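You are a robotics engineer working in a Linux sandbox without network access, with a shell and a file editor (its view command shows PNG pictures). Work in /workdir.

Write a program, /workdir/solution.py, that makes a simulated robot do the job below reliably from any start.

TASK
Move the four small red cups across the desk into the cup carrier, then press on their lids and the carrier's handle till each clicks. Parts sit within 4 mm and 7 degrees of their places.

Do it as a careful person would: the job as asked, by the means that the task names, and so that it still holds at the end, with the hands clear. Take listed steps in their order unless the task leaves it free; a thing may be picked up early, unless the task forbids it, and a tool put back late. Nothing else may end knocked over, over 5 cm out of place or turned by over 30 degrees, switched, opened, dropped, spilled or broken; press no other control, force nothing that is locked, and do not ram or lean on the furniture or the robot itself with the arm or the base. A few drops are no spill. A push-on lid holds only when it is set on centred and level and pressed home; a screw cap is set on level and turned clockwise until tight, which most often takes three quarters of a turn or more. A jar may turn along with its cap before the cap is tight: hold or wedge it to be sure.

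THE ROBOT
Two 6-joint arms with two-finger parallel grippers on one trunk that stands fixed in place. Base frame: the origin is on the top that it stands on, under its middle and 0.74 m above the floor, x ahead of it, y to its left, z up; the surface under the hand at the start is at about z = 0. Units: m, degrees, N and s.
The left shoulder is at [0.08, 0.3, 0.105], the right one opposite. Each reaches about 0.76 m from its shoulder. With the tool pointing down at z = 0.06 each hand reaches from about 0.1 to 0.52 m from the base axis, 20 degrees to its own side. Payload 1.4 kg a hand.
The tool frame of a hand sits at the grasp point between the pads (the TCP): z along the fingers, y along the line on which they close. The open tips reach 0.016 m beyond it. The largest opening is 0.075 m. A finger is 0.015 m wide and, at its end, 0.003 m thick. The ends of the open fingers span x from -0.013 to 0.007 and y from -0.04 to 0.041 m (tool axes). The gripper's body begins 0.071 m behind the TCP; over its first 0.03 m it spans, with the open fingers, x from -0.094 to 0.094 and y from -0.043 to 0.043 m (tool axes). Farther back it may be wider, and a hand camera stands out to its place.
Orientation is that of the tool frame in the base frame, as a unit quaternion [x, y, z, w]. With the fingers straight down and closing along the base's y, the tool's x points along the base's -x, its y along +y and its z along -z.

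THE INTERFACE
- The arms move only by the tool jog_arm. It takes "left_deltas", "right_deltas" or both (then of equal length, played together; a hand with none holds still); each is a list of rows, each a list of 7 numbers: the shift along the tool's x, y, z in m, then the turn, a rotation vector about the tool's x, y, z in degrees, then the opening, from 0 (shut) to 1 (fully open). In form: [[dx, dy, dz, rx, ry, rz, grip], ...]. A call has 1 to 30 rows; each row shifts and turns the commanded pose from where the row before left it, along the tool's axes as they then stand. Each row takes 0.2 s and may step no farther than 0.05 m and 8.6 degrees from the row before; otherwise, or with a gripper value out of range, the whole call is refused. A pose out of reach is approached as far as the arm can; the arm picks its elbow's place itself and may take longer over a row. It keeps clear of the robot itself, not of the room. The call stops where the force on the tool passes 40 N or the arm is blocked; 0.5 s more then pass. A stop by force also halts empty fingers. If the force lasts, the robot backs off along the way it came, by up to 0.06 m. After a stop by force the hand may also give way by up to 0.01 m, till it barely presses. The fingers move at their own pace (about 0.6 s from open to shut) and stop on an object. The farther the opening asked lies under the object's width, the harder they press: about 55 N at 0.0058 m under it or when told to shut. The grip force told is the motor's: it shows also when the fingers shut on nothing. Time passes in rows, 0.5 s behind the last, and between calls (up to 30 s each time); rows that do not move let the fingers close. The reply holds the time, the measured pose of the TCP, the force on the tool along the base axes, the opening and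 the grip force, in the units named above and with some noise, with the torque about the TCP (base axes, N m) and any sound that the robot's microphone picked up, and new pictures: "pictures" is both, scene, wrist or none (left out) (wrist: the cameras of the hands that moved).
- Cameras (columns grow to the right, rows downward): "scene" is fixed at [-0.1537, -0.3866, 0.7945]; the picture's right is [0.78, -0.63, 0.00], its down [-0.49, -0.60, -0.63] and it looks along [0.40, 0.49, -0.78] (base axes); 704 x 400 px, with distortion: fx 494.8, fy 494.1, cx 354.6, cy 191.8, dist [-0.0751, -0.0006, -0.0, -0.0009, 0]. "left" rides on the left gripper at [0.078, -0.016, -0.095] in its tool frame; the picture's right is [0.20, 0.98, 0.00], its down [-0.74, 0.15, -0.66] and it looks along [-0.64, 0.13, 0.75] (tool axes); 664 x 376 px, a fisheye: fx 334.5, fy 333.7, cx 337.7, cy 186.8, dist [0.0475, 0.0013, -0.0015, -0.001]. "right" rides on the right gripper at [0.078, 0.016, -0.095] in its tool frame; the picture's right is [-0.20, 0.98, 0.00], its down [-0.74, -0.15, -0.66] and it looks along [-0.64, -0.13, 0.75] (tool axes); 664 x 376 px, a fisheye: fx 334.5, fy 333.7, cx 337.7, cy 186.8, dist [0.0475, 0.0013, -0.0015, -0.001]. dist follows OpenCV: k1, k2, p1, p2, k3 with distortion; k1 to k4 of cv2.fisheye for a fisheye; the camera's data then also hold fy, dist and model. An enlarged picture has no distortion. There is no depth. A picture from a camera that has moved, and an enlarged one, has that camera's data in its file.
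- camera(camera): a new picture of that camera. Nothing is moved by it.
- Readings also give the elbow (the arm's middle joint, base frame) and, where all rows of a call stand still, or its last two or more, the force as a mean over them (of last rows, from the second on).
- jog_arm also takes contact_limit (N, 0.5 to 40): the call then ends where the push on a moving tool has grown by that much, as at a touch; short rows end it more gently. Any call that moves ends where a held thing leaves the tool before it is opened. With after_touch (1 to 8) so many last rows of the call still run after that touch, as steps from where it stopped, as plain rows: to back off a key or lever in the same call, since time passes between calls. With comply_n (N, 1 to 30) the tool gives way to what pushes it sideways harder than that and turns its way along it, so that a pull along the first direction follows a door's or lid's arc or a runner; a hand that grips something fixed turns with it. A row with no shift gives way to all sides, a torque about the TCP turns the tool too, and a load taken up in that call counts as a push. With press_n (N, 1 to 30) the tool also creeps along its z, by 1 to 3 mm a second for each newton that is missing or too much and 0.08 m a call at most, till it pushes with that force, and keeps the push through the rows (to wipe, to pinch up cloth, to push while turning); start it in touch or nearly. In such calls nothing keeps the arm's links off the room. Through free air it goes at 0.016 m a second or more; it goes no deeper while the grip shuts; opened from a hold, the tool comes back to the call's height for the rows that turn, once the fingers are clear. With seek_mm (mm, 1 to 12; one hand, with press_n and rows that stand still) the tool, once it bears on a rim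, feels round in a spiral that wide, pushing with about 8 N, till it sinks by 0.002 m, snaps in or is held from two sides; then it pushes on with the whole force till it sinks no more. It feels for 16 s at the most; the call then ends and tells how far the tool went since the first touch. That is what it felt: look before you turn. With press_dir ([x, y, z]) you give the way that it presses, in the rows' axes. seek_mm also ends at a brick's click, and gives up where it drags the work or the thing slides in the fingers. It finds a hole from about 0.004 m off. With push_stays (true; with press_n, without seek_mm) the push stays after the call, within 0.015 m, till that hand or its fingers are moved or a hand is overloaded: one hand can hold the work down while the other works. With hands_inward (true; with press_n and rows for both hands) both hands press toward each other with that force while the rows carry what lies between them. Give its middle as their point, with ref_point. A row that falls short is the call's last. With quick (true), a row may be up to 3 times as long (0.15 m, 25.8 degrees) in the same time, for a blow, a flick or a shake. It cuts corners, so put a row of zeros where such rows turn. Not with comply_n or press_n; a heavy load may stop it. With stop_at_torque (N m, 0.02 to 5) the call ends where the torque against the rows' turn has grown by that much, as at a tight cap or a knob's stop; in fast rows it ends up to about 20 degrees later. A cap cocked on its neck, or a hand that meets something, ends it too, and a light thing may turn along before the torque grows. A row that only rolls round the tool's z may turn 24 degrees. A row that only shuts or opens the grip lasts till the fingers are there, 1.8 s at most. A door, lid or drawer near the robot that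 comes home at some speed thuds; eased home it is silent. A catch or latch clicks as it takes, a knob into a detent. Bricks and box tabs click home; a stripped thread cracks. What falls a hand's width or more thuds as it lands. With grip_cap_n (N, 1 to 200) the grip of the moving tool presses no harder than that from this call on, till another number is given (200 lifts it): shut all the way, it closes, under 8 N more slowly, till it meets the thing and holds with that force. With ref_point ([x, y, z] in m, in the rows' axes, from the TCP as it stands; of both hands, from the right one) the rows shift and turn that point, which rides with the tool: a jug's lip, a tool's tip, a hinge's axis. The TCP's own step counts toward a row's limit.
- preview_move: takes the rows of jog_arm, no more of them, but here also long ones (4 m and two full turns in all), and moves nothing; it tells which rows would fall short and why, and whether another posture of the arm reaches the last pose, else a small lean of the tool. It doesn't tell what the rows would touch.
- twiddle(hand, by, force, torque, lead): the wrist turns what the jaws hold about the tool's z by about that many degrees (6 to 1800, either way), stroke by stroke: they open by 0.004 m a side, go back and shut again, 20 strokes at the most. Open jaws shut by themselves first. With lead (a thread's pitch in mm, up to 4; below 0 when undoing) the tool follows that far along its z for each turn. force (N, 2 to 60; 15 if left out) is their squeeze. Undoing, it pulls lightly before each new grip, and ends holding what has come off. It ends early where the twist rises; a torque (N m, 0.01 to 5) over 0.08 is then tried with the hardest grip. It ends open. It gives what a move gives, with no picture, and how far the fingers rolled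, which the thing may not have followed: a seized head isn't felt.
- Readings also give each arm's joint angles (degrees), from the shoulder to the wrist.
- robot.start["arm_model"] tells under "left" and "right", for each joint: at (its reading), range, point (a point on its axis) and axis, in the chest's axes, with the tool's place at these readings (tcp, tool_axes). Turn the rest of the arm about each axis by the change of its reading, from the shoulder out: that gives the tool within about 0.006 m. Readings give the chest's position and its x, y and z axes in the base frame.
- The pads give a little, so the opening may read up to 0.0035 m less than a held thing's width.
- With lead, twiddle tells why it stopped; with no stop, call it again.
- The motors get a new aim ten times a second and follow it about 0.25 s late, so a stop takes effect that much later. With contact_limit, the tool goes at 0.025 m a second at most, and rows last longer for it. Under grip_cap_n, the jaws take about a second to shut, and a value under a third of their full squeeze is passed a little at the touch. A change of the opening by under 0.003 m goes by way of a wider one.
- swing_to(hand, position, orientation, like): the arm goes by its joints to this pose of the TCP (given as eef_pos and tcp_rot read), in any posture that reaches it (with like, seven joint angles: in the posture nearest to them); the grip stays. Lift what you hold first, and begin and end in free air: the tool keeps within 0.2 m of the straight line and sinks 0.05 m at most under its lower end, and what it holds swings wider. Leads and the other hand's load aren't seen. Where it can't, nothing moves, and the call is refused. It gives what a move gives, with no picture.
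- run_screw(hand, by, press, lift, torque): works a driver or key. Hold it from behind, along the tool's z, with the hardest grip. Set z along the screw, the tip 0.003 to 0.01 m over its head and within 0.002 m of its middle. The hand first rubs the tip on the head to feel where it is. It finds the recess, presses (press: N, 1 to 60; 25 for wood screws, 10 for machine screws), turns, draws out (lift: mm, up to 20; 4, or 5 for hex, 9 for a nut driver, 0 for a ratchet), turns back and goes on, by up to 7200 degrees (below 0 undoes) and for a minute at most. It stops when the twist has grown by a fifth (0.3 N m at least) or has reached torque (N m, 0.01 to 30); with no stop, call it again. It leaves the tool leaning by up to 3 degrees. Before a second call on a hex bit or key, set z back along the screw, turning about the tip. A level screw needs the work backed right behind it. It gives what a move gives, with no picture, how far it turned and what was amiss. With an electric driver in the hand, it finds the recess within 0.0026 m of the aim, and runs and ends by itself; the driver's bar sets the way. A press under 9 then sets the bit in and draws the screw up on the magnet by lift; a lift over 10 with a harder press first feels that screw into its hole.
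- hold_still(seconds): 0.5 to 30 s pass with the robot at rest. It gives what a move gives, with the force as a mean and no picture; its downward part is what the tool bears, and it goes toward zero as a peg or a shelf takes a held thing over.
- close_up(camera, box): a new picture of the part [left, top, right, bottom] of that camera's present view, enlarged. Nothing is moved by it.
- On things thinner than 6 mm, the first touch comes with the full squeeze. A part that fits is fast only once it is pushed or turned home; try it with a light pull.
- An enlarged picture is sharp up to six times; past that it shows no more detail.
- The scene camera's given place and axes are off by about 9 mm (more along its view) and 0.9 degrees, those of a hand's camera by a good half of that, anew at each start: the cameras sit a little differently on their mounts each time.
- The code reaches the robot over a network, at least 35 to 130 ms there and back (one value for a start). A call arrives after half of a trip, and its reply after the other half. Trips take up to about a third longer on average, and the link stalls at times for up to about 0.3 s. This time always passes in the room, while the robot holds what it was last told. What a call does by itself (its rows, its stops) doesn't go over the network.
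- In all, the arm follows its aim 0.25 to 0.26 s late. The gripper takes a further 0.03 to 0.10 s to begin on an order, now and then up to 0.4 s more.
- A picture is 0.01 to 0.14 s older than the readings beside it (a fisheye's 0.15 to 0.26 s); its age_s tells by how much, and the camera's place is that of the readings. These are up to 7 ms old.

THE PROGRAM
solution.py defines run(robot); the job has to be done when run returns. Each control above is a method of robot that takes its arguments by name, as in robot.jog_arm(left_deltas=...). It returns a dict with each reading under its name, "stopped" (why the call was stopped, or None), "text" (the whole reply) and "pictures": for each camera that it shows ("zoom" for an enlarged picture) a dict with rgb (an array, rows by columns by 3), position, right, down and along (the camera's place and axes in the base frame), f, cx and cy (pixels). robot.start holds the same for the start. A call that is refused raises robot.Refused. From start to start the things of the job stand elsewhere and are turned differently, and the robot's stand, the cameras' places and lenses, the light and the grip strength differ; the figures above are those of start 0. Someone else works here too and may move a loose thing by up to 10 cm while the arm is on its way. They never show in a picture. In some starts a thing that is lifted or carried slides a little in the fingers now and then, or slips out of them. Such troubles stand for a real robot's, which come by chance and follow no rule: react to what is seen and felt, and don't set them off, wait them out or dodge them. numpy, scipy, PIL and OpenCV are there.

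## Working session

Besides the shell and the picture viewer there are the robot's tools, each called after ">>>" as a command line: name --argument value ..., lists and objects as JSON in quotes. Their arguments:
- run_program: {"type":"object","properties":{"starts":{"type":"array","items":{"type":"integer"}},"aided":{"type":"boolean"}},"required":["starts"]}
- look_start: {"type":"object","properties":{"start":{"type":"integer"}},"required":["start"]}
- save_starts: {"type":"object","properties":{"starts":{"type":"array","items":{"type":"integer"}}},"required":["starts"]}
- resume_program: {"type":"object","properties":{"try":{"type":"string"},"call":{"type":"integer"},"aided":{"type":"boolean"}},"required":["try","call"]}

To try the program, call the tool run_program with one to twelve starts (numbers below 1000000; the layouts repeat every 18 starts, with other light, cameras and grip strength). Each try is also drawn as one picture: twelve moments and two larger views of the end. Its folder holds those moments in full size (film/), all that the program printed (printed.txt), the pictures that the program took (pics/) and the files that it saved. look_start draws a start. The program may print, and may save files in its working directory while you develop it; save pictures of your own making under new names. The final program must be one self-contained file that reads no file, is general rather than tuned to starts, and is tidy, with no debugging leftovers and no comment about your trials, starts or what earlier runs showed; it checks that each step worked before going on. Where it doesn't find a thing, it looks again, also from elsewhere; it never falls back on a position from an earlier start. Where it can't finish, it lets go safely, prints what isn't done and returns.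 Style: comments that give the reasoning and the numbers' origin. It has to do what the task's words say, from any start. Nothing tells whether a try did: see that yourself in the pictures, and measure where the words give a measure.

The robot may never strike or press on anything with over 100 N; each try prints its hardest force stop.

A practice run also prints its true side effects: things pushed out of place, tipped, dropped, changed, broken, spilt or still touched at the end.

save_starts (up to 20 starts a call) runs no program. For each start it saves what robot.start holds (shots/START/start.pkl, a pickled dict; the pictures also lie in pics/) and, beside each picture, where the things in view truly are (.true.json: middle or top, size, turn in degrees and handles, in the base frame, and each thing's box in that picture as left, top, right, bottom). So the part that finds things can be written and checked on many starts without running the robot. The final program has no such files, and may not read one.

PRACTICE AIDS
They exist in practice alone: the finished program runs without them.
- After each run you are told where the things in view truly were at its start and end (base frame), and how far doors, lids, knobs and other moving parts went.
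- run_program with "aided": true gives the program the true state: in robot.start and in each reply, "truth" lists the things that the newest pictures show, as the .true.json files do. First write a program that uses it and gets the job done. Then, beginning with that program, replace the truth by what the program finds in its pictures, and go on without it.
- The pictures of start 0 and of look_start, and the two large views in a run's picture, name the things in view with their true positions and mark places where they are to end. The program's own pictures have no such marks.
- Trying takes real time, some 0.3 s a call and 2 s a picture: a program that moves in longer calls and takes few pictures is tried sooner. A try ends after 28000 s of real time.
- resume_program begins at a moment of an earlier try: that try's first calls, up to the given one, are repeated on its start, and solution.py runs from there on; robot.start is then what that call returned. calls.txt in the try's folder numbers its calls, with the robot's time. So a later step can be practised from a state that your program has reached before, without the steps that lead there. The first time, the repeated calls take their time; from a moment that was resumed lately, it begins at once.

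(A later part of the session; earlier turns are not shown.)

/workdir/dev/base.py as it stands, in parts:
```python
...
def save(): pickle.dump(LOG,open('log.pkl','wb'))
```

View /workdir/runs/043_start2021/film.png

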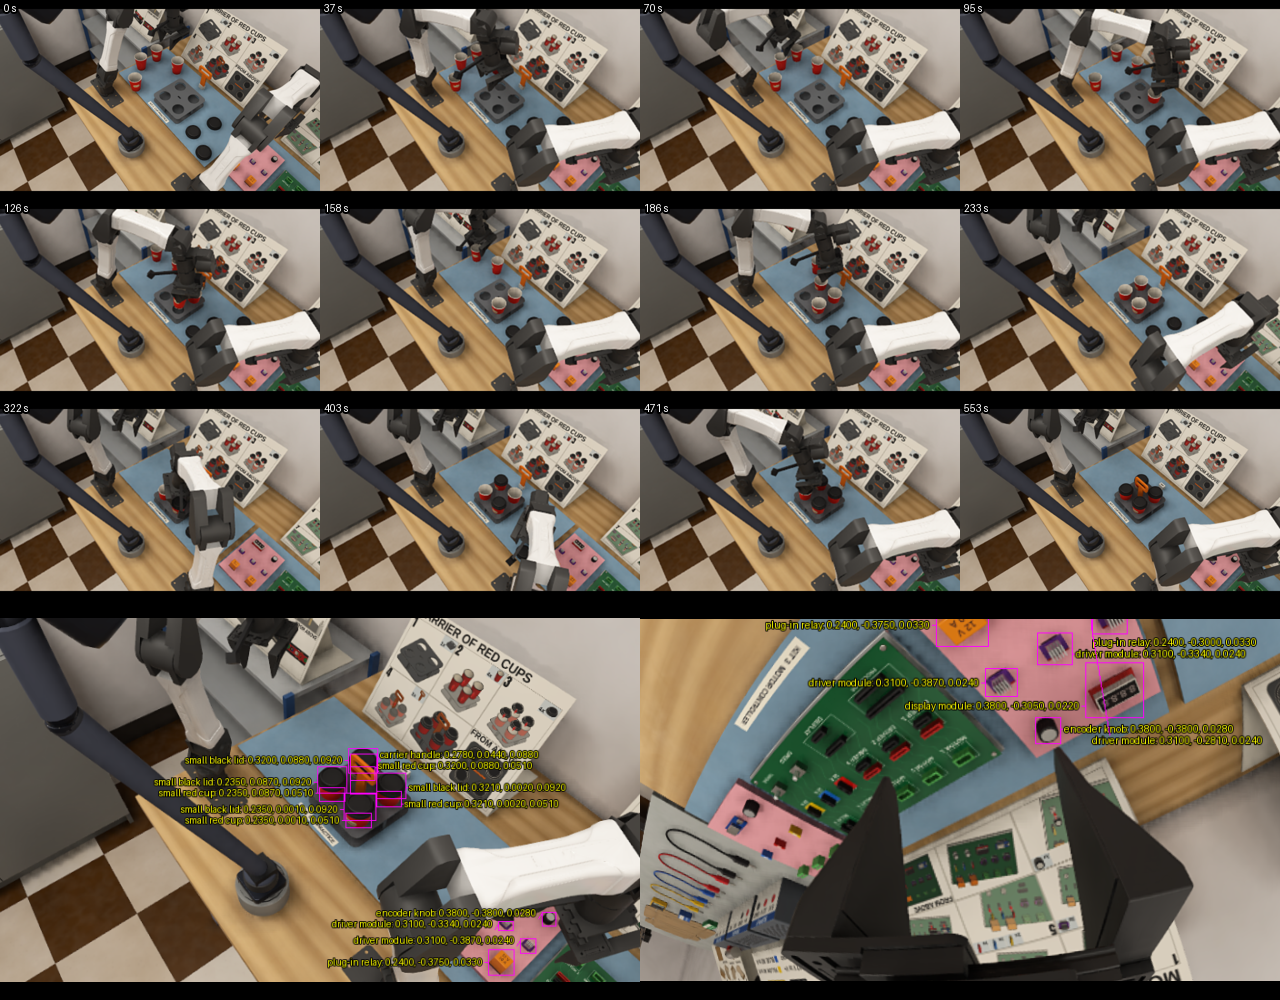

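>>> run_program --starts '[2017,2018,2019,2020,2022,2023,2024,2025,2026,2027,2028,2029]'

```text
start 2017: the program ran to its end; ended at 492 s after 280 calls; force stops 0; side effects: none; picture: runs/044_start2017/film.png
truly, at the start (base frame, m): small red cup middle [0.483, 0.39, 0.048], turned 53.0 degrees; small red cup middle [0.314, 0.326, 0.048], turned -1.0 degrees; small red cup middle [0.235, 0.315, 0.048], turned -154.0 degrees; small red cup middle [0.315, 0.256, 0.048], turned 180.0 degrees; small black lid middle [0.39, -0.05, 0.018], turned -90.0 degrees; small black lid middle [0.437, -0.14, 0.018], turned -132.0 degrees; small black lid middle [0.275, -0.053, 0.018], turned -90.0 degrees; small black lid middle [0.268, -0.146, 0.018], turned -90.0 degrees; carrier handle middle [0.465, 0.095, 0.071], turned -90.0 degrees; driver module middle [0.36, -0.284, 0.024], turned -90.0 degrees; encoder knob middle [0.43, -0.33, 0.028], turned -90.0 degrees; display module middle [0.43, -0.255, 0.022], turned -90.0 degrees; driver module middle [0.36, -0.337, 0.024], turned -90.0 degrees; driver module middle [0.36, -0.231, 0.024], turned -90.0 degrees; plug-in relay middle [0.29, -0.325, 0.033], turned -90.0 degrees; plug-in relay middle [0.29, -0.25, 0.033], turned -90.0 degrees
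truly, at the end (base frame, m): small red cup middle [0.283, 0.138, 0.051], turned 14.0 degrees; small red cup middle [0.283, 0.052, 0.051], turned -55.0 degrees; small red cup middle [0.369, 0.052, 0.051], turned 135.0 degrees; small red cup middle [0.368, 0.137, 0.051], turned -154.0 degrees; small black lid middle [0.369, 0.052, 0.092], turned -126.0 degrees; small black lid middle [0.283, 0.052, 0.092], turned -97.0 degrees; small black lid middle [0.368, 0.137, 0.092], turned -58.0 degrees; small black lid middle [0.283, 0.138, 0.092], turned -62.0 degrees; carrier handle middle [0.325, 0.095, 0.088], turned -90.0 degrees; plug-in relay middle [0.29, -0.325, 0.033], turned -90.0 degrees; driver module middle [0.36, -0.337, 0.024], turned -90.0 degrees; plug-in relay middle [0.29, -0.25, 0.033], turned -90.0 degrees; controller main board middle [0.35, -0.505, 0.027], turned -90.0 degrees; driver module middle [0.36, -0.284, 0.024], turned -90.0 degrees; controller kit board middle [0.36, -0.505, 0.01], turned -90.0 degrees; encoder knob middle [0.43, -0.33, 0.028], turned -90.0 degrees
Done: the four cups are in the carrier, and their lids and the handle have clicked home.

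start 2018: the program ran to its end; ended at 543 s after 302 calls; force stops 0; side effects: none; picture: runs/044_start2018/film.png
truly, at the start (base frame, m): small red cup middle [0.23, 0.302, 0.048], turned 142.0 degrees; small red cup middle [0.438, 0.242, 0.048], turned -120.0 degrees; small red cup middle [0.498, 0.38, 0.048], turned 60.0 degrees; small red cup middle [0.334, 0.246, 0.048], turned -95.0 degrees; small black lid middle [0.445, -0.131, 0.018], turned -56.0 degrees; small black lid middle [0.123, 0.027, 0.008], turned -56.0 degrees; small black lid middle [0.275, -0.053, 0.018], turned -90.0 degrees; small black lid middle [0.268, -0.146, 0.018], turned -90.0 degrees; carrier handle middle [0.465, 0.095, 0.071], turned -90.0 degrees; driver module middle [0.36, -0.284, 0.024], turned -90.0 degrees; encoder knob middle [0.43, -0.33, 0.028], turned -90.0 degrees; display module middle [0.43, -0.255, 0.022], turned -90.0 degrees; driver module middle [0.36, -0.337, 0.024], turned -90.0 degrees; driver module middle [0.36, -0.231, 0.024], turned -90.0 degrees; plug-in relay middle [0.29, -0.325, 0.033], turned -90.0 degrees; plug-in relay middle [0.29, -0.25, 0.033], turned -90.0 degrees
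truly, at the end (base frame, m): small red cup middle [0.368, 0.051, 0.051], turned 130.0 degrees; small red cup middle [0.283, 0.052, 0.051], turned -158.0 degrees; small red cup middle [0.283, 0.138, 0.051], turned 12.0 degrees; small red cup middle [0.369, 0.138, 0.051], turned -111.0 degrees; small black lid middle [0.283, 0.052, 0.092], turned -22.0 degrees; small black lid middle [0.369, 0.138, 0.092], turned -6.0 degrees; small black lid middle [0.283, 0.138, 0.092], turned -68.0 degrees; small black lid middle [0.368, 0.051, 0.092], turned -63.0 degrees; carrier handle middle [0.325, 0.095, 0.088], turned -90.0 degrees; plug-in relay middle [0.29, -0.325, 0.033], turned -90.0 degrees; driver module middle [0.36, -0.337, 0.024], turned -90.0 degrees; plug-in relay middle [0.29, -0.25, 0.033], turned -90.0 degrees; driver module middle [0.36, -0.284, 0.024], turned -90.0 degrees; controller main board middle [0.35, -0.505, 0.027], turned -90.0 degrees; controller kit board middle [0.36, -0.505, 0.01], turned -90.0 degrees; encoder knob middle [0.43, -0.33, 0.028], turned -90.0 degrees
Trying again: a cup is not where it was.
Done: the four cups are in the carrier, and their lids and the handle have clicked home.

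start 2019: the program ran to its end; ended at 500 s after 304 calls; force stops 0; side effects: none; picture: runs/044_start2019/film.png
truly, at the start (base frame, m): small red cup middle [0.381, 0.361, 0.048], turned -9.0 degrees; small red cup middle [0.438, 0.242, 0.048], turned -120.0 degrees; small red cup middle [0.251, 0.321, 0.048], turned 137.0 degrees; small red cup middle [0.334, 0.246, 0.048], turned -95.0 degrees; small black lid middle [0.39, -0.05, 0.018], turned -90.0 degrees; small black lid middle [0.385, -0.144, 0.018], turned -90.0 degrees; small black lid middle [0.273, -0.136, 0.018], turned 68.0 degrees; small black lid middle [0.128, -0.031, 0.008], turned 87.0 degrees; carrier handle middle [0.465, 0.095, 0.071], turned -90.0 degrees; driver module middle [0.36, -0.284, 0.024], turned -90.0 degrees; encoder knob middle [0.43, -0.33, 0.028], turned -90.0 degrees; display module middle [0.43, -0.255, 0.022], turned -90.0 degrees; driver module middle [0.36, -0.337, 0.024], turned -90.0 degrees; driver module middle [0.36, -0.231, 0.024], turned -90.0 degrees; plug-in relay middle [0.29, -0.325, 0.033], turned -90.0 degrees; plug-in relay middle [0.29, -0.25, 0.033], turned -90.0 degrees
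truly, at the end (base frame, m): small red cup middle [0.282, 0.052, 0.051], turned -67.0 degrees; small red cup middle [0.283, 0.138, 0.051], turned -147.0 degrees; small red cup middle [0.369, 0.052, 0.051], turned 91.0 degrees; small red cup middle [0.368, 0.138, 0.051], turned -113.0 degrees; small black lid middle [0.369, 0.052, 0.092], turned -97.0 degrees; small black lid middle [0.282, 0.052, 0.092], turned -58.0 degrees; small black lid middle [0.283, 0.138, 0.092], turned 96.0 degrees; small black lid middle [0.368, 0.138, 0.092], turned 137.0 degrees; carrier handle middle [0.325, 0.095, 0.088], turned -90.0 degrees; plug-in relay middle [0.29, -0.325, 0.033], turned -90.0 degrees; driver module middle [0.36, -0.337, 0.024], turned -90.0 degrees; plug-in relay middle [0.29, -0.25, 0.033], turned -90.0 degrees; driver module middle [0.36, -0.284, 0.024], turned -90.0 degrees; controller main board middle [0.35, -0.505, 0.027], turned -90.0 degrees; controller kit board middle [0.36, -0.505, 0.01], turned -90.0 degrees; encoder knob middle [0.43, -0.33, 0.028], turned -90.0 degrees
Done: the four cups are in the carrier, and their lids and the handle have clicked home.

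start 2020: the program ran to its end; ended at 517 s after 302 calls; force stops 0; side effects: none; picture: runs/044_start2020/film.png
truly, at the start (base frame, m): small red cup middle [0.455, 0.33, 0.048], turned -90.0 degrees; small red cup middle [0.438, 0.242, 0.048], turned -120.0 degrees; small red cup middle [0.241, 0.306, 0.048], turned 25.0 degrees; small red cup middle [0.336, 0.366, 0.048], turned -33.0 degrees; small black lid middle [0.39, -0.05, 0.018], turned -90.0 degrees; small black lid middle [0.439, -0.145, 0.018], turned 43.0 degrees; small black lid middle [0.275, -0.053, 0.018], turned -90.0 degrees; small black lid middle [0.296, -0.143, 0.018], turned 88.0 degrees; carrier handle middle [0.465, 0.095, 0.071], turned -90.0 degrees; encoder knob middle [0.43, -0.33, 0.028], turned -90.0 degrees; driver module middle [0.36, -0.284, 0.024], turned -90.0 degrees; display module middle [0.43, -0.255, 0.022], turned -90.0 degrees; driver module middle [0.36, -0.337, 0.024], turned -90.0 degrees; driver module middle [0.36, -0.231, 0.024], turned -90.0 degrees; plug-in relay middle [0.29, -0.325, 0.033], turned -90.0 degrees; plug-in relay middle [0.29, -0.25, 0.033], turned -90.0 degrees
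truly, at the end (base frame, m): small red cup middle [0.282, 0.138, 0.051], turned -131.0 degrees; small red cup middle [0.282, 0.052, 0.051], turned -158.0 degrees; small red cup middle [0.369, 0.052, 0.051], turned -17.0 degrees; small red cup middle [0.369, 0.138, 0.051], turned -72.0 degrees; small black lid middle [0.369, 0.052, 0.092], turned -112.0 degrees; small black lid middle [0.282, 0.052, 0.092], turned 80.0 degrees; small black lid middle [0.369, 0.138, 0.092], turned -58.0 degrees; small black lid middle [0.282, 0.138, 0.092], turned 114.0 degrees; carrier handle middle [0.325, 0.095, 0.088], turned -90.0 degrees; plug-in relay middle [0.29, -0.325, 0.033], turned -90.0 degrees; driver module middle [0.36, -0.337, 0.024], turned -90.0 degrees; plug-in relay middle [0.29, -0.25, 0.033], turned -90.0 degrees; controller main board middle [0.35, -0.505, 0.027], turned -90.0 degrees; driver module middle [0.36, -0.284, 0.024], turned -90.0 degrees; controller kit board middle [0.36, -0.505, 0.01], turned -90.0 degrees; encoder knob middle [0.43, -0.33, 0.028], turned -90.0 degrees
Trying again: a cup is not where it was.
Done: the four cups are in the carrier, and their lids and the handle have clicked home.

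start 2022: the program ran to its end; ended at 567 s after 357 calls; force stops 0; side effects: none; picture: runs/044_start2022/film.png
truly, at the start (base frame, m): small red cup middle [0.479, 0.36, 0.048], turned -72.0 degrees; small red cup middle [0.375, 0.362, 0.048], turned 180.0 degrees; small red cup middle [0.296, 0.391, 0.048], turned 23.0 degrees; small red cup middle [0.251, 0.299, 0.048], turned 49.0 degrees; small black lid middle [0.39, -0.05, 0.018], turned -90.0 degrees; small black lid middle [0.385, -0.144, 0.018], turned -90.0 degrees; small black lid middle [0.153, -0.138, 0.008], turned 106.0 degrees; small black lid middle [0.293, -0.152, 0.018], turned 85.0 degrees; carrier handle middle [0.465, 0.095, 0.071], turned -90.0 degrees; driver module middle [0.36, -0.284, 0.024], turned -90.0 degrees; encoder knob middle [0.43, -0.33, 0.028], turned -90.0 degrees; display module middle [0.43, -0.255, 0.022], turned -90.0 degrees; driver module middle [0.36, -0.337, 0.024], turned -90.0 degrees; driver module middle [0.36, -0.231, 0.024], turned -90.0 degrees; plug-in relay middle [0.29, -0.325, 0.033], turned -90.0 degrees; plug-in relay middle [0.29, -0.25, 0.033], turned -90.0 degrees
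truly, at the end (base frame, m): small red cup middle [0.283, 0.138, 0.051], turned -115.0 degrees; small red cup middle [0.283, 0.052, 0.051], turned 120.0 degrees; small red cup middle [0.369, 0.138, 0.051], turned -26.0 degrees; small red cup middle [0.369, 0.052, 0.051], turned -5.0 degrees; small black lid middle [0.283, 0.138, 0.092], turned -94.0 degrees; small black lid middle [0.283, 0.052, 0.092], turned -58.0 degrees; small black lid middle [0.369, 0.138, 0.092], turned 142.0 degrees; small black lid middle [0.369, 0.052, 0.092], turned 109.0 degrees; carrier handle middle [0.325, 0.095, 0.088], turned -90.0 degrees; plug-in relay middle [0.29, -0.325, 0.033], turned -90.0 degrees; driver module middle [0.36, -0.337, 0.024], turned -90.0 degrees; plug-in relay middle [0.29, -0.25, 0.033], turned -90.0 degrees; controller main board middle [0.35, -0.505, 0.027], turned -90.0 degrees; driver module middle [0.36, -0.284, 0.024], turned -90.0 degrees; controller kit board middle [0.36, -0.505, 0.01], turned -90.0 degrees; encoder knob middle [0.43, -0.33, 0.028], turned -90.0 degrees
Trying again: the handle did not go home.
Done: the four cups are in the carrier, and their lids and the handle have clicked home.

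start 2023: the program ran to its end; ended at 472 s after 293 calls; force stops 0; side effects: none; picture: runs/044_start2023/film.png
truly, at the start (base frame, m): small red cup middle [0.363, 0.336, 0.048], turned -158.0 degrees; small red cup middle [0.488, 0.198, 0.048], turned -92.0 degrees; small red cup middle [0.262, 0.333, 0.048], turned 15.0 degrees; small red cup middle [0.473, 0.299, 0.048], turned -71.0 degrees; small black lid middle [0.445, -0.149, 0.018], turned -121.0 degrees; small black lid middle [0.141, -0.085, 0.008], turned -72.0 degrees; small black lid middle [0.275, -0.053, 0.018], turned -90.0 degrees; small black lid middle [0.268, -0.146, 0.018], turned -90.0 degrees; carrier handle middle [0.465, 0.095, 0.071], turned -90.0 degrees; encoder knob middle [0.43, -0.33, 0.028], turned -90.0 degrees; driver module middle [0.36, -0.284, 0.024], turned -90.0 degrees; display module middle [0.43, -0.255, 0.022], turned -90.0 degrees; driver module middle [0.36, -0.337, 0.024], turned -90.0 degrees; driver module middle [0.36, -0.231, 0.024], turned -90.0 degrees; plug-in relay middle [0.29, -0.325, 0.033], turned -90.0 degrees; plug-in relay middle [0.29, -0.25, 0.033], turned -90.0 degrees
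truly, at the end (base frame, m): small red cup middle [0.369, 0.138, 0.051], turned 165.0 degrees; small red cup middle [0.283, 0.138, 0.051], turned -115.0 degrees; small red cup middle [0.369, 0.052, 0.051], turned -34.0 degrees; small red cup middle [0.283, 0.052, 0.051], turned -119.0 degrees; small black lid middle [0.283, 0.052, 0.092], turned -114.0 degrees; small black lid middle [0.369, 0.138, 0.092], turned -22.0 degrees; small black lid middle [0.283, 0.138, 0.092], turned -66.0 degrees; small black lid middle [0.369, 0.052, 0.092], turned -65.0 degrees; carrier handle middle [0.325, 0.095, 0.088], turned -91.0 degrees; plug-in relay middle [0.29, -0.325, 0.033], turned -90.0 degrees; driver module middle [0.36, -0.337, 0.024], turned -90.0 degrees; plug-in relay middle [0.29, -0.25, 0.033], turned -90.0 degrees; driver module middle [0.36, -0.284, 0.024], turned -90.0 degrees; controller main board middle [0.35, -0.505, 0.027], turned -90.0 degrees; controller kit board middle [0.36, -0.505, 0.01], turned -90.0 degrees; encoder knob middle [0.43, -0.33, 0.028], turned -90.0 degrees
Done: the four cups are in the carrier, and their lids and the handle have clicked home.

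start 2024: the program ran to its end; ended at 522 s after 294 calls; force stops 0; side effects: none; picture: runs/044_start2024/film.png
truly, at the start (base frame, m): small red cup middle [0.423, 0.297, 0.048], turned 116.0 degrees; small red cup middle [0.369, 0.211, 0.048], turned 76.0 degrees; small red cup middle [0.248, 0.323, 0.048], turned -149.0 degrees; small red cup middle [0.161, 0.207, 0.048], turned -68.0 degrees; small black lid middle [0.34, -0.1, 0.018], turned -90.0 degrees; small black lid middle [0.261, -0.21, 0.018], turned -176.0 degrees; small black lid middle [0.172, -0.156, 0.018], turned -109.0 degrees; small black lid middle [0.439, -0.038, 0.018], turned -91.0 degrees; carrier handle middle [0.415, 0.045, 0.071], turned -90.0 degrees; display module middle [0.38, -0.305, 0.022], turned -90.0 degrees; encoder knob middle [0.38, -0.38, 0.028], turned -90.0 degrees; driver module middle [0.31, -0.281, 0.024], turned -90.0 degrees; driver module middle [0.31, -0.334, 0.024], turned -90.0 degrees; driver module middle [0.31, -0.387, 0.024], turned -90.0 degrees; plug-in relay middle [0.24, -0.3, 0.033], turned -90.0 degrees; plug-in relay middle [0.24, -0.375, 0.033], turned -90.0 degrees
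truly, at the end (base frame, m): small red cup middle [0.318, 0.088, 0.051], turned 72.0 degrees; small red cup middle [0.233, 0.088, 0.051], turned 41.0 degrees; small red cup middle [0.318, 0.001, 0.051], turned 156.0 degrees; small red cup middle [0.233, 0.002, 0.051], turned -116.0 degrees; small black lid middle [0.233, 0.002, 0.092], turned -50.0 degrees; small black lid middle [0.233, 0.088, 0.092], turned -158.0 degrees; small black lid middle [0.318, 0.088, 0.092], turned -72.0 degrees; small black lid middle [0.318, 0.001, 0.092], turned -83.0 degrees; carrier handle middle [0.275, 0.045, 0.088], turned -90.0 degrees; plug-in relay middle [0.24, -0.375, 0.033], turned -90.0 degrees; driver module middle [0.31, -0.387, 0.024], turned -90.0 degrees; plug-in relay middle [0.24, -0.3, 0.033], turned -90.0 degrees; driver module middle [0.31, -0.334, 0.024], turned -90.0 degrees; encoder knob middle [0.38, -0.38, 0.028], turned -90.0 degrees; driver module middle [0.31, -0.281, 0.024], turned -90.0 degrees; display module middle [0.38, -0.305, 0.022], turned -90.0 degrees
Done: the four cups are in the carrier, and their lids and the handle have clicked home.

start 2025: the program ran to its end; ended at 505 s after 288 calls; force stops 0; side effects: none; picture: runs/044_start2025/film.png
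truly, at the start (base frame, m): small red cup middle [0.497, 0.367, 0.048], turned -100.0 degrees; small red cup middle [0.438, 0.242, 0.048], turned -120.0 degrees; small red cup middle [0.328, 0.374, 0.048], turned -54.0 degrees; small red cup middle [0.241, 0.269, 0.048], turned 89.0 degrees; small black lid middle [0.39, -0.05, 0.018], turned -90.0 degrees; small black lid middle [0.435, -0.139, 0.018], turned -17.0 degrees; small black lid middle [0.275, -0.053, 0.018], turned -90.0 degrees; small black lid middle [0.121, -0.119, 0.008], turned -150.0 degrees; carrier handle middle [0.465, 0.095, 0.071], turned -90.0 degrees; driver module middle [0.36, -0.284, 0.024], turned -90.0 degrees; encoder knob middle [0.43, -0.33, 0.028], turned -90.0 degrees; display module middle [0.43, -0.255, 0.022], turned -90.0 degrees; driver module middle [0.36, -0.337, 0.024], turned -90.0 degrees; driver module middle [0.36, -0.231, 0.024], turned -90.0 degrees; plug-in relay middle [0.29, -0.325, 0.033], turned -90.0 degrees; plug-in relay middle [0.29, -0.25, 0.033], turned -90.0 degrees
truly, at the end (base frame, m): small red cup middle [0.282, 0.138, 0.051], turned -145.0 degrees; small red cup middle [0.283, 0.052, 0.051], turned -160.0 degrees; small red cup middle [0.369, 0.138, 0.051], turned -96.0 degrees; small red cup middle [0.369, 0.052, 0.051], turned 43.0 degrees; small black lid middle [0.282, 0.138, 0.092], turned -93.0 degrees; small black lid middle [0.283, 0.052, 0.092], turned 18.0 degrees; small black lid middle [0.369, 0.138, 0.092], turned -58.0 degrees; small black lid middle [0.369, 0.052, 0.092], turned -158.0 degrees; carrier handle middle [0.325, 0.095, 0.088], turned -90.0 degrees; plug-in relay middle [0.29, -0.325, 0.033], turned -90.0 degrees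; driver module middle [0.36, -0.337, 0.024], turned -90.0 degrees; plug-in relay middle [0.29, -0.25, 0.033], turned -90.0 degrees; driver module middle [0.36, -0.284, 0.024], turned -90.0 degrees; controller main board middle [0.35, -0.505, 0.027], turned -90.0 degrees; controller kit board middle [0.36, -0.505, 0.01], turned -90.0 degrees; encoder knob middle [0.43, -0.33, 0.028], turned -90.0 degrees
Done: the four cups are in the carrier, and their lids and the handle have clicked home.

start 2026: the program ran to its end; ended at 526 s after 306 calls; force stops 0; side effects: none; picture: runs/044_start2026/film.png
truly, at the start (base frame, m): small red cup middle [0.363, 0.294, 0.048], turned -102.0 degrees; small red cup middle [0.388, 0.192, 0.048], turned -120.0 degrees; small red cup middle [0.278, 0.241, 0.048], turned 58.0 degrees; small red cup middle [0.188, 0.304, 0.048], turned -12.0 degrees; small black lid middle [0.34, -0.1, 0.018], turned -90.0 degrees; small black lid middle [0.418, -0.202, 0.018], turned 97.0 degrees; small black lid middle [0.225, -0.103, 0.018], turned -90.0 degrees; small black lid middle [0.218, -0.196, 0.018], turned -90.0 degrees; carrier handle middle [0.415, 0.045, 0.071], turned -90.0 degrees; display module middle [0.38, -0.305, 0.022], turned -90.0 degrees; encoder knob middle [0.38, -0.38, 0.028], turned -90.0 degrees; driver module middle [0.31, -0.281, 0.024], turned -90.0 degrees; driver module middle [0.31, -0.334, 0.024], turned -90.0 degrees; driver module middle [0.31, -0.387, 0.024], turned -90.0 degrees; plug-in relay middle [0.24, -0.3, 0.033], turned -90.0 degrees; plug-in relay middle [0.24, -0.375, 0.033], turned -90.0 degrees
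truly, at the end (base frame, m): small red cup middle [0.319, 0.088, 0.051], turned -143.0 degrees; small red cup middle [0.233, 0.087, 0.051], turned -151.0 degrees; small red cup middle [0.318, 0.002, 0.051], turned 24.0 degrees; small red cup middle [0.233, 0.002, 0.051], turned -107.0 degrees; small black lid middle [0.233, 0.087, 0.092], turned -115.0 degrees; small black lid middle [0.233, 0.002, 0.092], turned 98.0 degrees; small black lid middle [0.319, 0.088, 0.092], turned -61.0 degrees; small black lid middle [0.318, 0.002, 0.092], turned -67.0 degrees; carrier handle middle [0.275, 0.045, 0.088], turned -90.0 degrees; plug-in relay middle [0.24, -0.375, 0.033], turned -90.0 degrees; driver module middle [0.31, -0.387, 0.024], turned -90.0 degrees; driver module middle [0.31, -0.334, 0.024], turned -90.0 degrees; plug-in relay middle [0.24, -0.3, 0.033], turned -90.0 degrees; encoder knob middle [0.38, -0.38, 0.028], turned -90.0 degrees; driver module middle [0.31, -0.281, 0.024], turned -90.0 degrees; display module middle [0.38, -0.305, 0.022], turned -90.0 degrees
Done: the four cups are in the carrier, and their lids and the handle have clicked home.

start 2027: the program ran to its end; ended at 412 s after 150 calls; force stops 0; side effects: none; picture: runs/044_start2027/film.png
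truly, at the start (base frame, m): small red cup middle [0.491, 0.328, 0.048], turned -64.0 degrees; small red cup middle [0.438, 0.192, 0.048], turned -120.0 degrees; small red cup middle [0.339, 0.238, 0.048], turned 99.0 degrees; small red cup middle [0.241, 0.271, 0.048], turned 177.0 degrees; small black lid middle [0.492, -0.196, 0.018], turned 5.0 degrees; small black lid middle [0.379, -0.184, 0.018], turned -5.0 degrees; small black lid middle [0.275, -0.103, 0.018], turned -90.0 degrees; small black lid middle [0.187, -0.192, 0.013], turned -130.0 degrees; carrier handle middle [0.465, 0.045, 0.071], turned -90.0 degrees; display module middle [0.43, -0.305, 0.022], turned -90.0 degrees; driver module middle [0.36, -0.281, 0.024], turned -90.0 degrees; driver module middle [0.36, -0.334, 0.024], turned -90.0 degrees; encoder knob middle [0.43, -0.38, 0.028], turned -90.0 degrees; plug-in relay middle [0.29, -0.3, 0.033], turned -90.0 degrees; driver module middle [0.36, -0.387, 0.024], turned -90.0 degrees; plug-in relay middle [0.29, -0.375, 0.033], turned -90.0 degrees
truly, at the end (base frame, m): small red cup middle [0.282, 0.088, 0.051], turned -112.0 degrees; small red cup middle [0.282, 0.002, 0.051], turned -157.0 degrees; small red cup middle [0.368, 0.088, 0.051], turned 78.0 degrees; small red cup middle [0.368, 0.002, 0.051], turned 128.0 degrees; small black lid middle [0.492, -0.196, 0.018], turned 5.0 degrees; small black lid middle [0.379, -0.184, 0.018], turned -5.0 degrees; small black lid middle [0.275, -0.103, 0.018], turned -90.0 degrees; small black lid middle [0.187, -0.192, 0.013], turned -130.0 degrees; carrier handle middle [0.465, 0.045, 0.071], turned -90.0 degrees; plug-in relay middle [0.29, -0.375, 0.033], turned -90.0 degrees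; plug-in relay middle [0.29, -0.3, 0.033], turned -90.0 degrees; driver module middle [0.36, -0.387, 0.024], turned -90.0 degrees; driver module middle [0.36, -0.334, 0.024], turned -90.0 degrees; driver module middle [0.36, -0.281, 0.024], turned -90.0 degrees; encoder knob middle [0.43, -0.38, 0.028], turned -90.0 degrees; display module middle [0.43, -0.305, 0.022], turned -90.0 degrees
Not done, since the carrier was not found. Not in place: lid, lid, lid, lid, handle.

start 2028: the program ran to its end; ended at 612 s after 359 calls; force stops 0; side effects: none; picture: runs/044_start2028/film.png
truly, at the start (base frame, m): small red cup middle [0.484, 0.334, 0.048], turned -88.0 degrees; small red cup middle [0.45, 0.247, 0.048], turned 123.0 degrees; small red cup middle [0.283, 0.334, 0.048], turned 5.0 degrees; small red cup middle [0.354, 0.245, 0.048], turned -8.0 degrees; small black lid middle [0.39, -0.1, 0.018], turned -90.0 degrees; small black lid middle [0.45, -0.186, 0.018], turned 18.0 degrees; small black lid middle [0.3, -0.171, 0.018], turned -81.0 degrees; small black lid middle [0.191, -0.127, 0.014], turned -74.0 degrees; carrier handle middle [0.465, 0.045, 0.071], turned -90.0 degrees; display module middle [0.43, -0.305, 0.022], turned -90.0 degrees; driver module middle [0.36, -0.281, 0.024], turned -90.0 degrees; driver module middle [0.36, -0.334, 0.024], turned -90.0 degrees; encoder knob middle [0.43, -0.38, 0.028], turned -90.0 degrees; plug-in relay middle [0.29, -0.3, 0.033], turned -90.0 degrees; driver module middle [0.36, -0.387, 0.024], turned -90.0 degrees; plug-in relay middle [0.29, -0.375, 0.033], turned -90.0 degrees
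truly, at the end (base frame, m): small red cup middle [0.282, 0.088, 0.051], turned -138.0 degrees; small red cup middle [0.282, 0.003, 0.051], turned 78.0 degrees; small red cup middle [0.368, 0.003, 0.051], turned -46.0 degrees; small red cup middle [0.369, 0.088, 0.051], turned -34.0 degrees; small black lid middle [0.368, 0.003, 0.092], turned -61.0 degrees; small black lid middle [0.282, 0.003, 0.092], turned 56.0 degrees; small black lid middle [0.282, 0.088, 0.092], turned -44.0 degrees; small black lid middle [0.369, 0.088, 0.092], turned -92.0 degrees; carrier handle middle [0.325, 0.045, 0.088], turned -90.0 degrees; plug-in relay middle [0.29, -0.375, 0.033], turned -90.0 degrees; plug-in relay middle [0.29, -0.3, 0.033], turned -90.0 degrees; driver module middle [0.36, -0.387, 0.024], turned -90.0 degrees; driver module middle [0.36, -0.334, 0.024], turned -90.0 degrees; driver module middle [0.36, -0.281, 0.024], turned -90.0 degrees; encoder knob middle [0.43, -0.38, 0.028], turned -90.0 degrees; controller main board middle [0.35, -0.555, 0.027], turned -90.0 degrees
Trying again: the lid did not go home.
Trying again: the lid did not go home.
Trying again: the lid did not go home.
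Done: the four cups are in the carrier, and their lids and the handle have clicked home.

start 2029: the program ran to its end; ended at 541 s after 320 calls; force stops 0; side effects: none; picture: runs/044_start2029/film.png
truly, at the start (base frame, m): small red cup middle [0.38, 0.321, 0.048], turned 8.0 degrees; small red cup middle [0.388, 0.192, 0.048], turned -120.0 degrees; small red cup middle [0.287, 0.224, 0.048], turned 90.0 degrees; small red cup middle [0.195, 0.21, 0.048], turned 85.0 degrees; small black lid middle [0.34, -0.1, 0.018], turned -90.0 degrees; small black lid middle [0.312, -0.198, 0.018], turned -113.0 degrees; small black lid middle [0.225, -0.103, 0.018], turned -90.0 degrees; small black lid middle [0.218, -0.196, 0.018], turned -90.0 degrees; carrier handle middle [0.415, 0.045, 0.071], turned -90.0 degrees; display module middle [0.38, -0.305, 0.022], turned -90.0 degrees; encoder knob middle [0.38, -0.38, 0.028], turned -90.0 degrees; driver module middle [0.31, -0.281, 0.024], turned -90.0 degrees; driver module middle [0.31, -0.334, 0.024], turned -90.0 degrees; driver module middle [0.31, -0.387, 0.024], turned -90.0 degrees; plug-in relay middle [0.24, -0.3, 0.033], turned -90.0 degrees; plug-in relay middle [0.24, -0.375, 0.033], turned -90.0 degrees
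truly, at the end (base frame, m): small red cup middle [0.319, 0.088, 0.051], turned -38.0 degrees; small red cup middle [0.232, 0.087, 0.051], turned -151.0 degrees; small red cup middle [0.319, 0.002, 0.051], turned 60.0 degrees; small red cup middle [0.232, 0.002, 0.051], turned 29.0 degrees; small black lid middle [0.232, 0.087, 0.092], turned -115.0 degrees; small black lid middle [0.232, 0.002, 0.092], turned -75.0 degrees; small black lid middle [0.319, 0.088, 0.092], turned -61.0 degrees; small black lid middle [0.319, 0.002, 0.092], turned -68.0 degrees; carrier handle middle [0.275, 0.045, 0.088], turned -91.0 degrees; plug-in relay middle [0.24, -0.375, 0.033], turned -90.0 degrees; driver module middle [0.31, -0.387, 0.024], turned -90.0 degrees; driver module middle [0.31, -0.334, 0.024], turned -90.0 degrees; plug-in relay middle [0.24, -0.3, 0.033], turned -90.0 degrees; encoder knob middle [0.38, -0.38, 0.028], turned -90.0 degrees; driver module middle [0.31, -0.281, 0.024], turned -90.0 degrees; display module middle [0.38, -0.305, 0.022], turned -90.0 degrees
Done: the four cups are in the carrier, and their lids and the handle have clicked home.
```

View /workdir/runs/044_start2027/film.png

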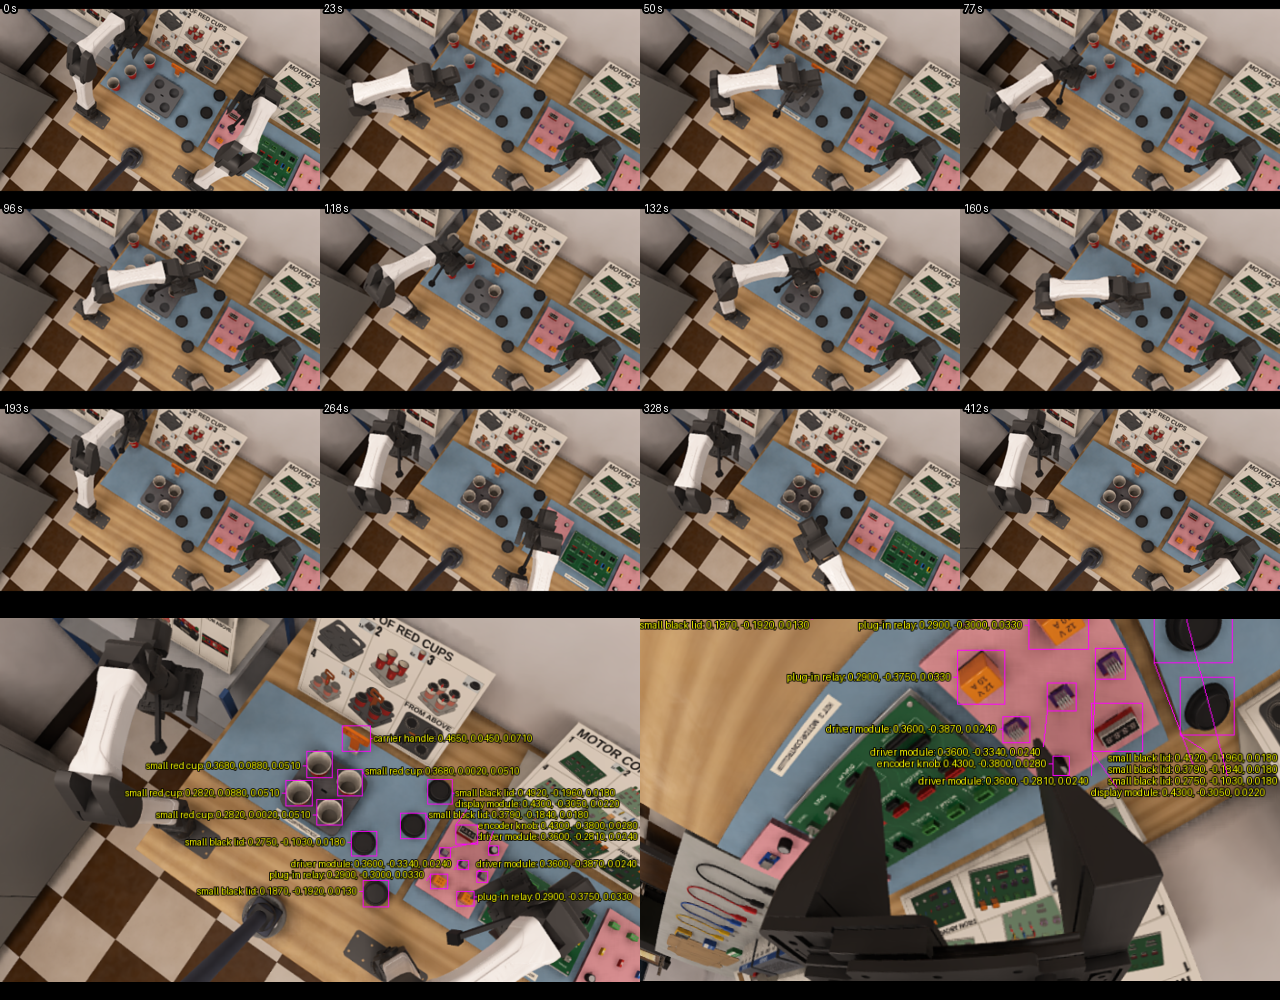

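```bash
cd /workdir; tail -32 runs/044_start2027/calls.txt | cut -c1-220; ls runs/044_start2027/pics | tail -30; ls dev; cat dev/debug.py; cat dev/build.sh
```

```text
119 202.8 s jog_arm
120 202.9 s camera
121 204.9 s jog_arm
122 205.0 s camera
123 206.9 s jog_arm
124 207.0 s camera
125 209.1 s jog_arm
126 210.9 s jog_arm
127 212.3 s jog_arm
128 212.4 s camera
129 221.0 s jog_arm
130 222.9 s jog_arm
131 223.7 s jog_arm
132 223.8 s camera
133 226.5 s jog_arm
134 227.3 s jog_arm
135 227.4 s camera
136 230.1 s jog_arm
137 231.0 s jog_arm
138 231.1 s camera
139 231.3 s camera
140 263.9 s jog_arm
141 264.0 s camera
142 296.2 s jog_arm
143 296.3 s camera
144 328.4 s jog_arm
145 328.5 s camera
146 360.9 s jog_arm
147 361.0 s camera
148 393.6 s jog_arm
149 393.7 s camera
150 412.0 s jog_arm
138_left.json
138_left.png
140_left.json
140_left.png
142_left.json
142_left.png
145_left.json
145_left.png
147_left.json
147_left.png
151_left.json
151_left.png
156_right.json
156_right.png
159_right.json
159_right.png
162_right.json
162_right.png
163_right.json
163_right.png
166_right.json
166_right.png
169_right.json
169_right.png
172_right.json
172_right.png
175_right.json
175_right.png
178_right.json
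178_right.png
a.png
a1.png
b.png
base.py
build.sh
camcls.py
ctx.sh
debug.py
drop.py
e1.py
e2.py
e3.py
e4.py
e5.py
ed.py
ev.py
f1.py
f10.py
f2.py
f3.py
f4.py
f5.py
f6.py
f7.py
f8.py
f9.py
final_033.py
final_035.py
final_036.py
final_043.py
good_024_debug.py
good_026_debug.py
good_030_debug.py
good_032_debug.py
kin.py
lg.sh
lib.py
lids.py
m0.png
m1.png
m2.png
mont.py
p1.py
p2.py
p3.py
p4.py
p5.py
r1.py
r2.py
sheet.py
show.py
sm.py
src
src_v1
src_v10
src_v11
src_v12
src_v2
src_v3
src_v4
src_v5
src_v6
src_v7
src_v8
src_v9
stress.py
t1.py
t10.py
t11.py
t12.py
t13.py
t14.py
t15.py
t16.py
t17.py
t18.py
t19.py
t2.py
t20.py
t21.py
t22.py
t23.py
t24.py
t25.py
t26.pkl
t26.py
t27.py
t28.py
t29.py
t3.py
t30.py
t31.py
t32.py
t33.py
t34.py
t35.py
t36.py
t37.py
t38.py
t39.py
t4.py
t40.py
t41.py
t42.py
t43.py
t44.py
t45.py
t46.py
t5.py
t6.py
t7.py
t8.py
t9.py
vis.py
x1.py
x2.py
x3.py
x4.py
x5.py


# ---- development wrapper ----
import pickle as _pk, traceback as _tb, sys as _sys, time as _time
_f = open('log.txt', 'w'); _V = []; _N = [0]; _JOB = []; _CALLS = []
def _fmt(x): return str(np.round(x, 1).tolist()).replace(' ', '') if isinstance(x, np.ndarray) else str(x)
def P(*a): print(*map(_fmt, a), file=_f, flush=True)
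def _who(n=2):
    out = []; f = _sys._getframe(n)
    while f and len(out) < 2:
        nm = f.f_code.co_name
        if nm[0] not in '_<' and nm not in ('jog', 'snapshot', 'run', 'wait', 'best'): out.append(nm)
        f = f.f_back
    return '<'.join(out)
class _Proxy:
    def __init__(s, r): s._r = r; s.start = r.start; s.Refused = r.Refused
    def __getattr__(s, name):
        def _call(**k):
            r = getattr(s._r, name)(**k); _N[0] += 1; _CALLS.append((name, k, {a: b for a, b in r.items() if a != 'pictures'}))
            side = 'right' if 'right_deltas' in k or k.get('camera') == 'right' else 'left'
            extra = [l for l in r['text'].split('\n') if l and not l.startswith(('left_', 'right_', 'chest', 'time', 'left joints', 'right joints'))]
            if name == 'jog_arm':
                P(f'#{_N[0]}', r['time'], side[0], _who(), f'n{len(k[side + "_deltas"])}', np.array(r[side + '_eef_pos']) * 1e3, 'F', np.array(r[side + '_contact_force']), 'gap %.1f %.0fN' % (r[side + '_finger_gap'] * 1e3, r[side + '_gripper_force']),
                  *[f'{a}={b}' for a, b in k.items() if not a.endswith(('deltas', 'dir'))], r['stopped'] or '', *extra)
            elif name not in ('camera', 'close_up'): P(f'#{_N[0]}', name, *extra)
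            return r
        return _call
_vi = View.__init__
def _init(s, picture, pose):
    _vi(s, picture, pose); s.n = _N[0]; s.pic = picture; s.fits = []; _flush(); _V.append(s)
View.__init__ = _init
_fit = View.fit
def _myfit(s, shape, guess, spread, search=0.0, axes=np.eye(3)):
    p = _fit(s, shape, guess, spread, search, axes); w = _who()
    if not w.startswith('find') or p.support > shape.support:
        P(f'   v{s.n}', w, getattr(shape, 'name', 0) or (f'held{shape.scale[1]:.3f}' if hasattr(shape, 'scale') else 'fingers'), p.p * 1e3, 'd', (p.p - guess.p) * 1e3, 'tilt', swing(Z, p.R[:, 2])[:2] / DEG, 'yaw %.1f' % (heading(p.R[:, 0]) / DEG), 'sup %.2f/%.2f seen %.2f' % (p.support, p.merit, p.seen), 'sd', p.spread[:3] * 1e3)
        Pn, Nn, Cn = s.outline(shape, p); off, sc, found, shown = s.edges(Pn, Nn, Cn, 2)
        s.fits.append((type(shape).__name__, p.p, p.R, s.pixels(Pn)[shown], (found & (np.abs(off) < 1))[shown], guess.p, guess.R))
    return p
View.fit = _myfit
_DUMP = []
def _flush():
    while _V:
        v = _V.pop(0)
        if not v.fits and (not v.n or v.pic is _JOB[0].robot.start['pictures']['scene']): continue
        _DUMP.append(dict(n=v.n, pic={k: x for k, x in v.pic.items() if k != 'rgb'}, jpg=cv2.imencode('.png', v.pic['rgb'])[1], p=v.pose.p, R=v.pose.R, fits=v.fits, hidden=np.packbits(v.cues[..., HIDDEN] > 0)))
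_mv = Arm.move
def _move(s, *c, **k):
    _mv(s, *c, **k); e = c[-1]
    _f.seek(_f.tell() - 1); P(' err', (s.pose.p - e.p) * 1e3, 'rot', turn_vector(s.pose.R @ e.R.T) / DEG, *(['off', _JOB[0].offset() * 1e3] if s.load and length(_JOB[0].offset()) < 0.05 else []))
Arm.move = _move
_nd = Arm.nudge
def _nudge(s, e, J):
    _nd(s, e, J); _f.seek(_f.tell() - 1); P(' e', length(e[:2]).round(1), length(e).round(1), 'went', s.went / DEG)
Arm.nudge = _nudge
def _sb(s, *a):
    Exception.__init__(s, *a)
    if _who().split('<')[0] != 'reachable' or 'route' not in _who(): P('!!', *a, _who())
Setback.__init__ = _sb
_ji = Job.__init__
def _jinit(s, robot): _ji(s, robot); _JOB.append(s)
Job.__init__ = _jinit
_run = run
def run(robot):
    t = _time.process_time()
    try: _run(_Proxy(robot))
    except BaseException: P(*[l.strip() for l in _tb.format_exc().splitlines() if not l.startswith('    ')][-5:]); print(_tb.format_exc().splitlines()[-1])
    finally:
        _flush(); _pk.dump(_DUMP, open('views.pkl', 'wb')); _pk.dump(({a: b for a, b in robot.start.items() if a != 'pictures'}, _CALLS), open('calls.pkl', 'wb'))
        for a in (_JOB[0].left, _JOB[0].right): P(a.side, 'bend', a.bend / DEG, 'offset', a.offset * 1e3, 'mount', a.mount.p * 1e3, 'clicks', a.clicks, 'fric', a.friction)
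        P('cpu', round(_time.process_time() - t), 'calls', _N[0])
_print = print
def print(*a, **k):
    e = _sys.exc_info()[1]
    if e is not None and not isinstance(e, Setback): P('!! EXC', *[l.strip() for l in _tb.format_exc().splitlines() if not l.startswith('    ')][-5:])
    _print(*a, **k)
#!/bin/bash
cd /workdir; cat dev/src/[0-9]*.py "$@" > solution.py; python3 -c "import ast;ast.parse(open('solution.py').read())"
```

```bash
cd /workdir; python3 -c "
from PIL import Image
ns=[156,159,162,163,166,169,172,175,178]
ims=[Image.open(f'runs/044_start2027/pics/{n}_right.png') for n in ns]
w,h=ims[0].size
m=Image.new('RGB',(3*w,3*h))
for i,im in enumerate(ims): m.paste(im,((i%3)*w,(i//3)*h))
m.save('dev/m0.png')"; cat runs/044_start2027/pics/163_right.json; cat dev/t46.py | head -40; cat dev/ed.py; cat dev/show.py
```

```text
{"position": [0.1022, -0.2233, 0.2581], "right": [-0.6371, 0.7698, 0.0394], "down": [0.507, 0.3799, 0.7737], "along": [0.5807, 0.5129, -0.6323], "f": 334.5, "cx": 337.7, "cy": 186.8, "fy": 333.7, "dist": [0.0475, 0.0013, -0.0015, -0.001], "model": "fisheye", "age_s": 0.183}from lib import *
import re
for s in (1142,1052,1055,1060,1044,1124):
    log=open(rundir(f'40:{s}')+'/log.txt').read()
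    tr={int(m[1]):m[2] for m in re.finditer(r'v(\d+) (track<\w+|wake<use) carrier',log)}
    out=[]
    for d in pickle.load(open(rundir(f'40:{s}')+'/views.pkl','rb')):
        F=[f for f in d['fits'] if f[0]=='Carrier']
        if not F or d['n'] not in tr: continue
        v=View(dict(d['pic'],rgb=cv2.imdecode(d['jpg'],1)),Pose(d['p'],d['R'])); v.cues[...,HIDDEN]=np.unpackbits(d['hidden'])[:v.rgb[...,0].size].reshape(v.rgb.shape[:2])
        at=Pose(F[-1][1],F[-1][2]); c=v.cues_at(at(0.0055*np.array([X,-X,Y,-Y])+0.037*Z))
        out.append('-' if c[:,HIDDEN].any() else '%.1f'%(c[:,DARK]@(1,1,-1,-1)))
    print(s,' '.join(out))
def sub(f,a,b):
    f='/workdir/dev/src/'+{'A':'40_arm.py','S':'20_shapes.py','V':'30_vision.py','D':'50_desk.py','J':'60_job.py','H':'10_head.py'}[f]
    s=open(f).read(); assert s.count(a)==1,(f,a,s.count(a)); open(f,'w').write(s.replace(a,b))
def cut(f,a,b,new):
    """replace from the start of a up to the start of b"""
    f='/workdir/dev/src/'+{'A':'40_arm.py','S':'20_shapes.py','V':'30_vision.py','D':'50_desk.py','J':'60_job.py','H':'10_head.py'}[f]
    s=open(f).read(); assert s.count(a)==1,(f,a,s.count(a)); i=s.index(a); j=s.index(b,i+1); open(f,'w').write(s[:i]+new+s[j:])
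# usage: show.py run scale cols n n n ...   (n = call number; optional crop n:x0,y0,x1,y1)
import sys,pickle,glob,cv2,numpy as np
run=glob.glob("/workdir/runs/%03d_start%s"%(int(sys.argv[1].split(":")[0]),(sys.argv[1].split(":")+["*"])[1]))[0]; k=float(sys.argv[2]); cols=int(sys.argv[3]); D=pickle.load(open(run+'/views.pkl','rb')); ims=[]
for a in sys.argv[4:]:
    raw=a.endswith('r'); n,*c=a.rstrip('r').split(':'); vs=[v for v in D if v['n']==int(n)]
    for v in vs[:1] if raw else vs:
        im=cv2.imdecode(v['jpg'],1)[...,::-1]; h,w=im.shape[:2]; x0,y0,x1,y1=map(int,c[0].split(',')) if c else (0,0,w,h); z=k*min(664/(x1-x0),376/(y1-y0))
        im=cv2.resize(im[y0:y1,x0:x1],None,fx=z,fy=z,interpolation=cv2.INTER_CUBIC); im=(255*(im/255.)**0.65).astype(np.uint8)
        for f in ([] if raw else v['fits']):
            for u,g in zip(f[3],f[4]):
                cv2.circle(im,tuple(int(t) for t in ((u-(x0,y0)+0.5)*z-0.5)*8),8,(0,255,0) if g else (0,255,255),-1,cv2.LINE_AA,3)
        o=np.zeros((int(376*k)+2,int(664*k)+2,3),np.uint8); o[:im.shape[0],:im.shape[1]]=im; cv2.putText(o,n,(4,16),0,0.6,(255,0,255),2); ims.append(o)
while len(ims)%cols: ims.append(np.zeros_like(ims[0]))
cv2.imwrite('/workdir/dev/a.png',np.vstack([np.hstack(ims[i:i+cols]) for i in range(0,len(ims),cols)]))
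```

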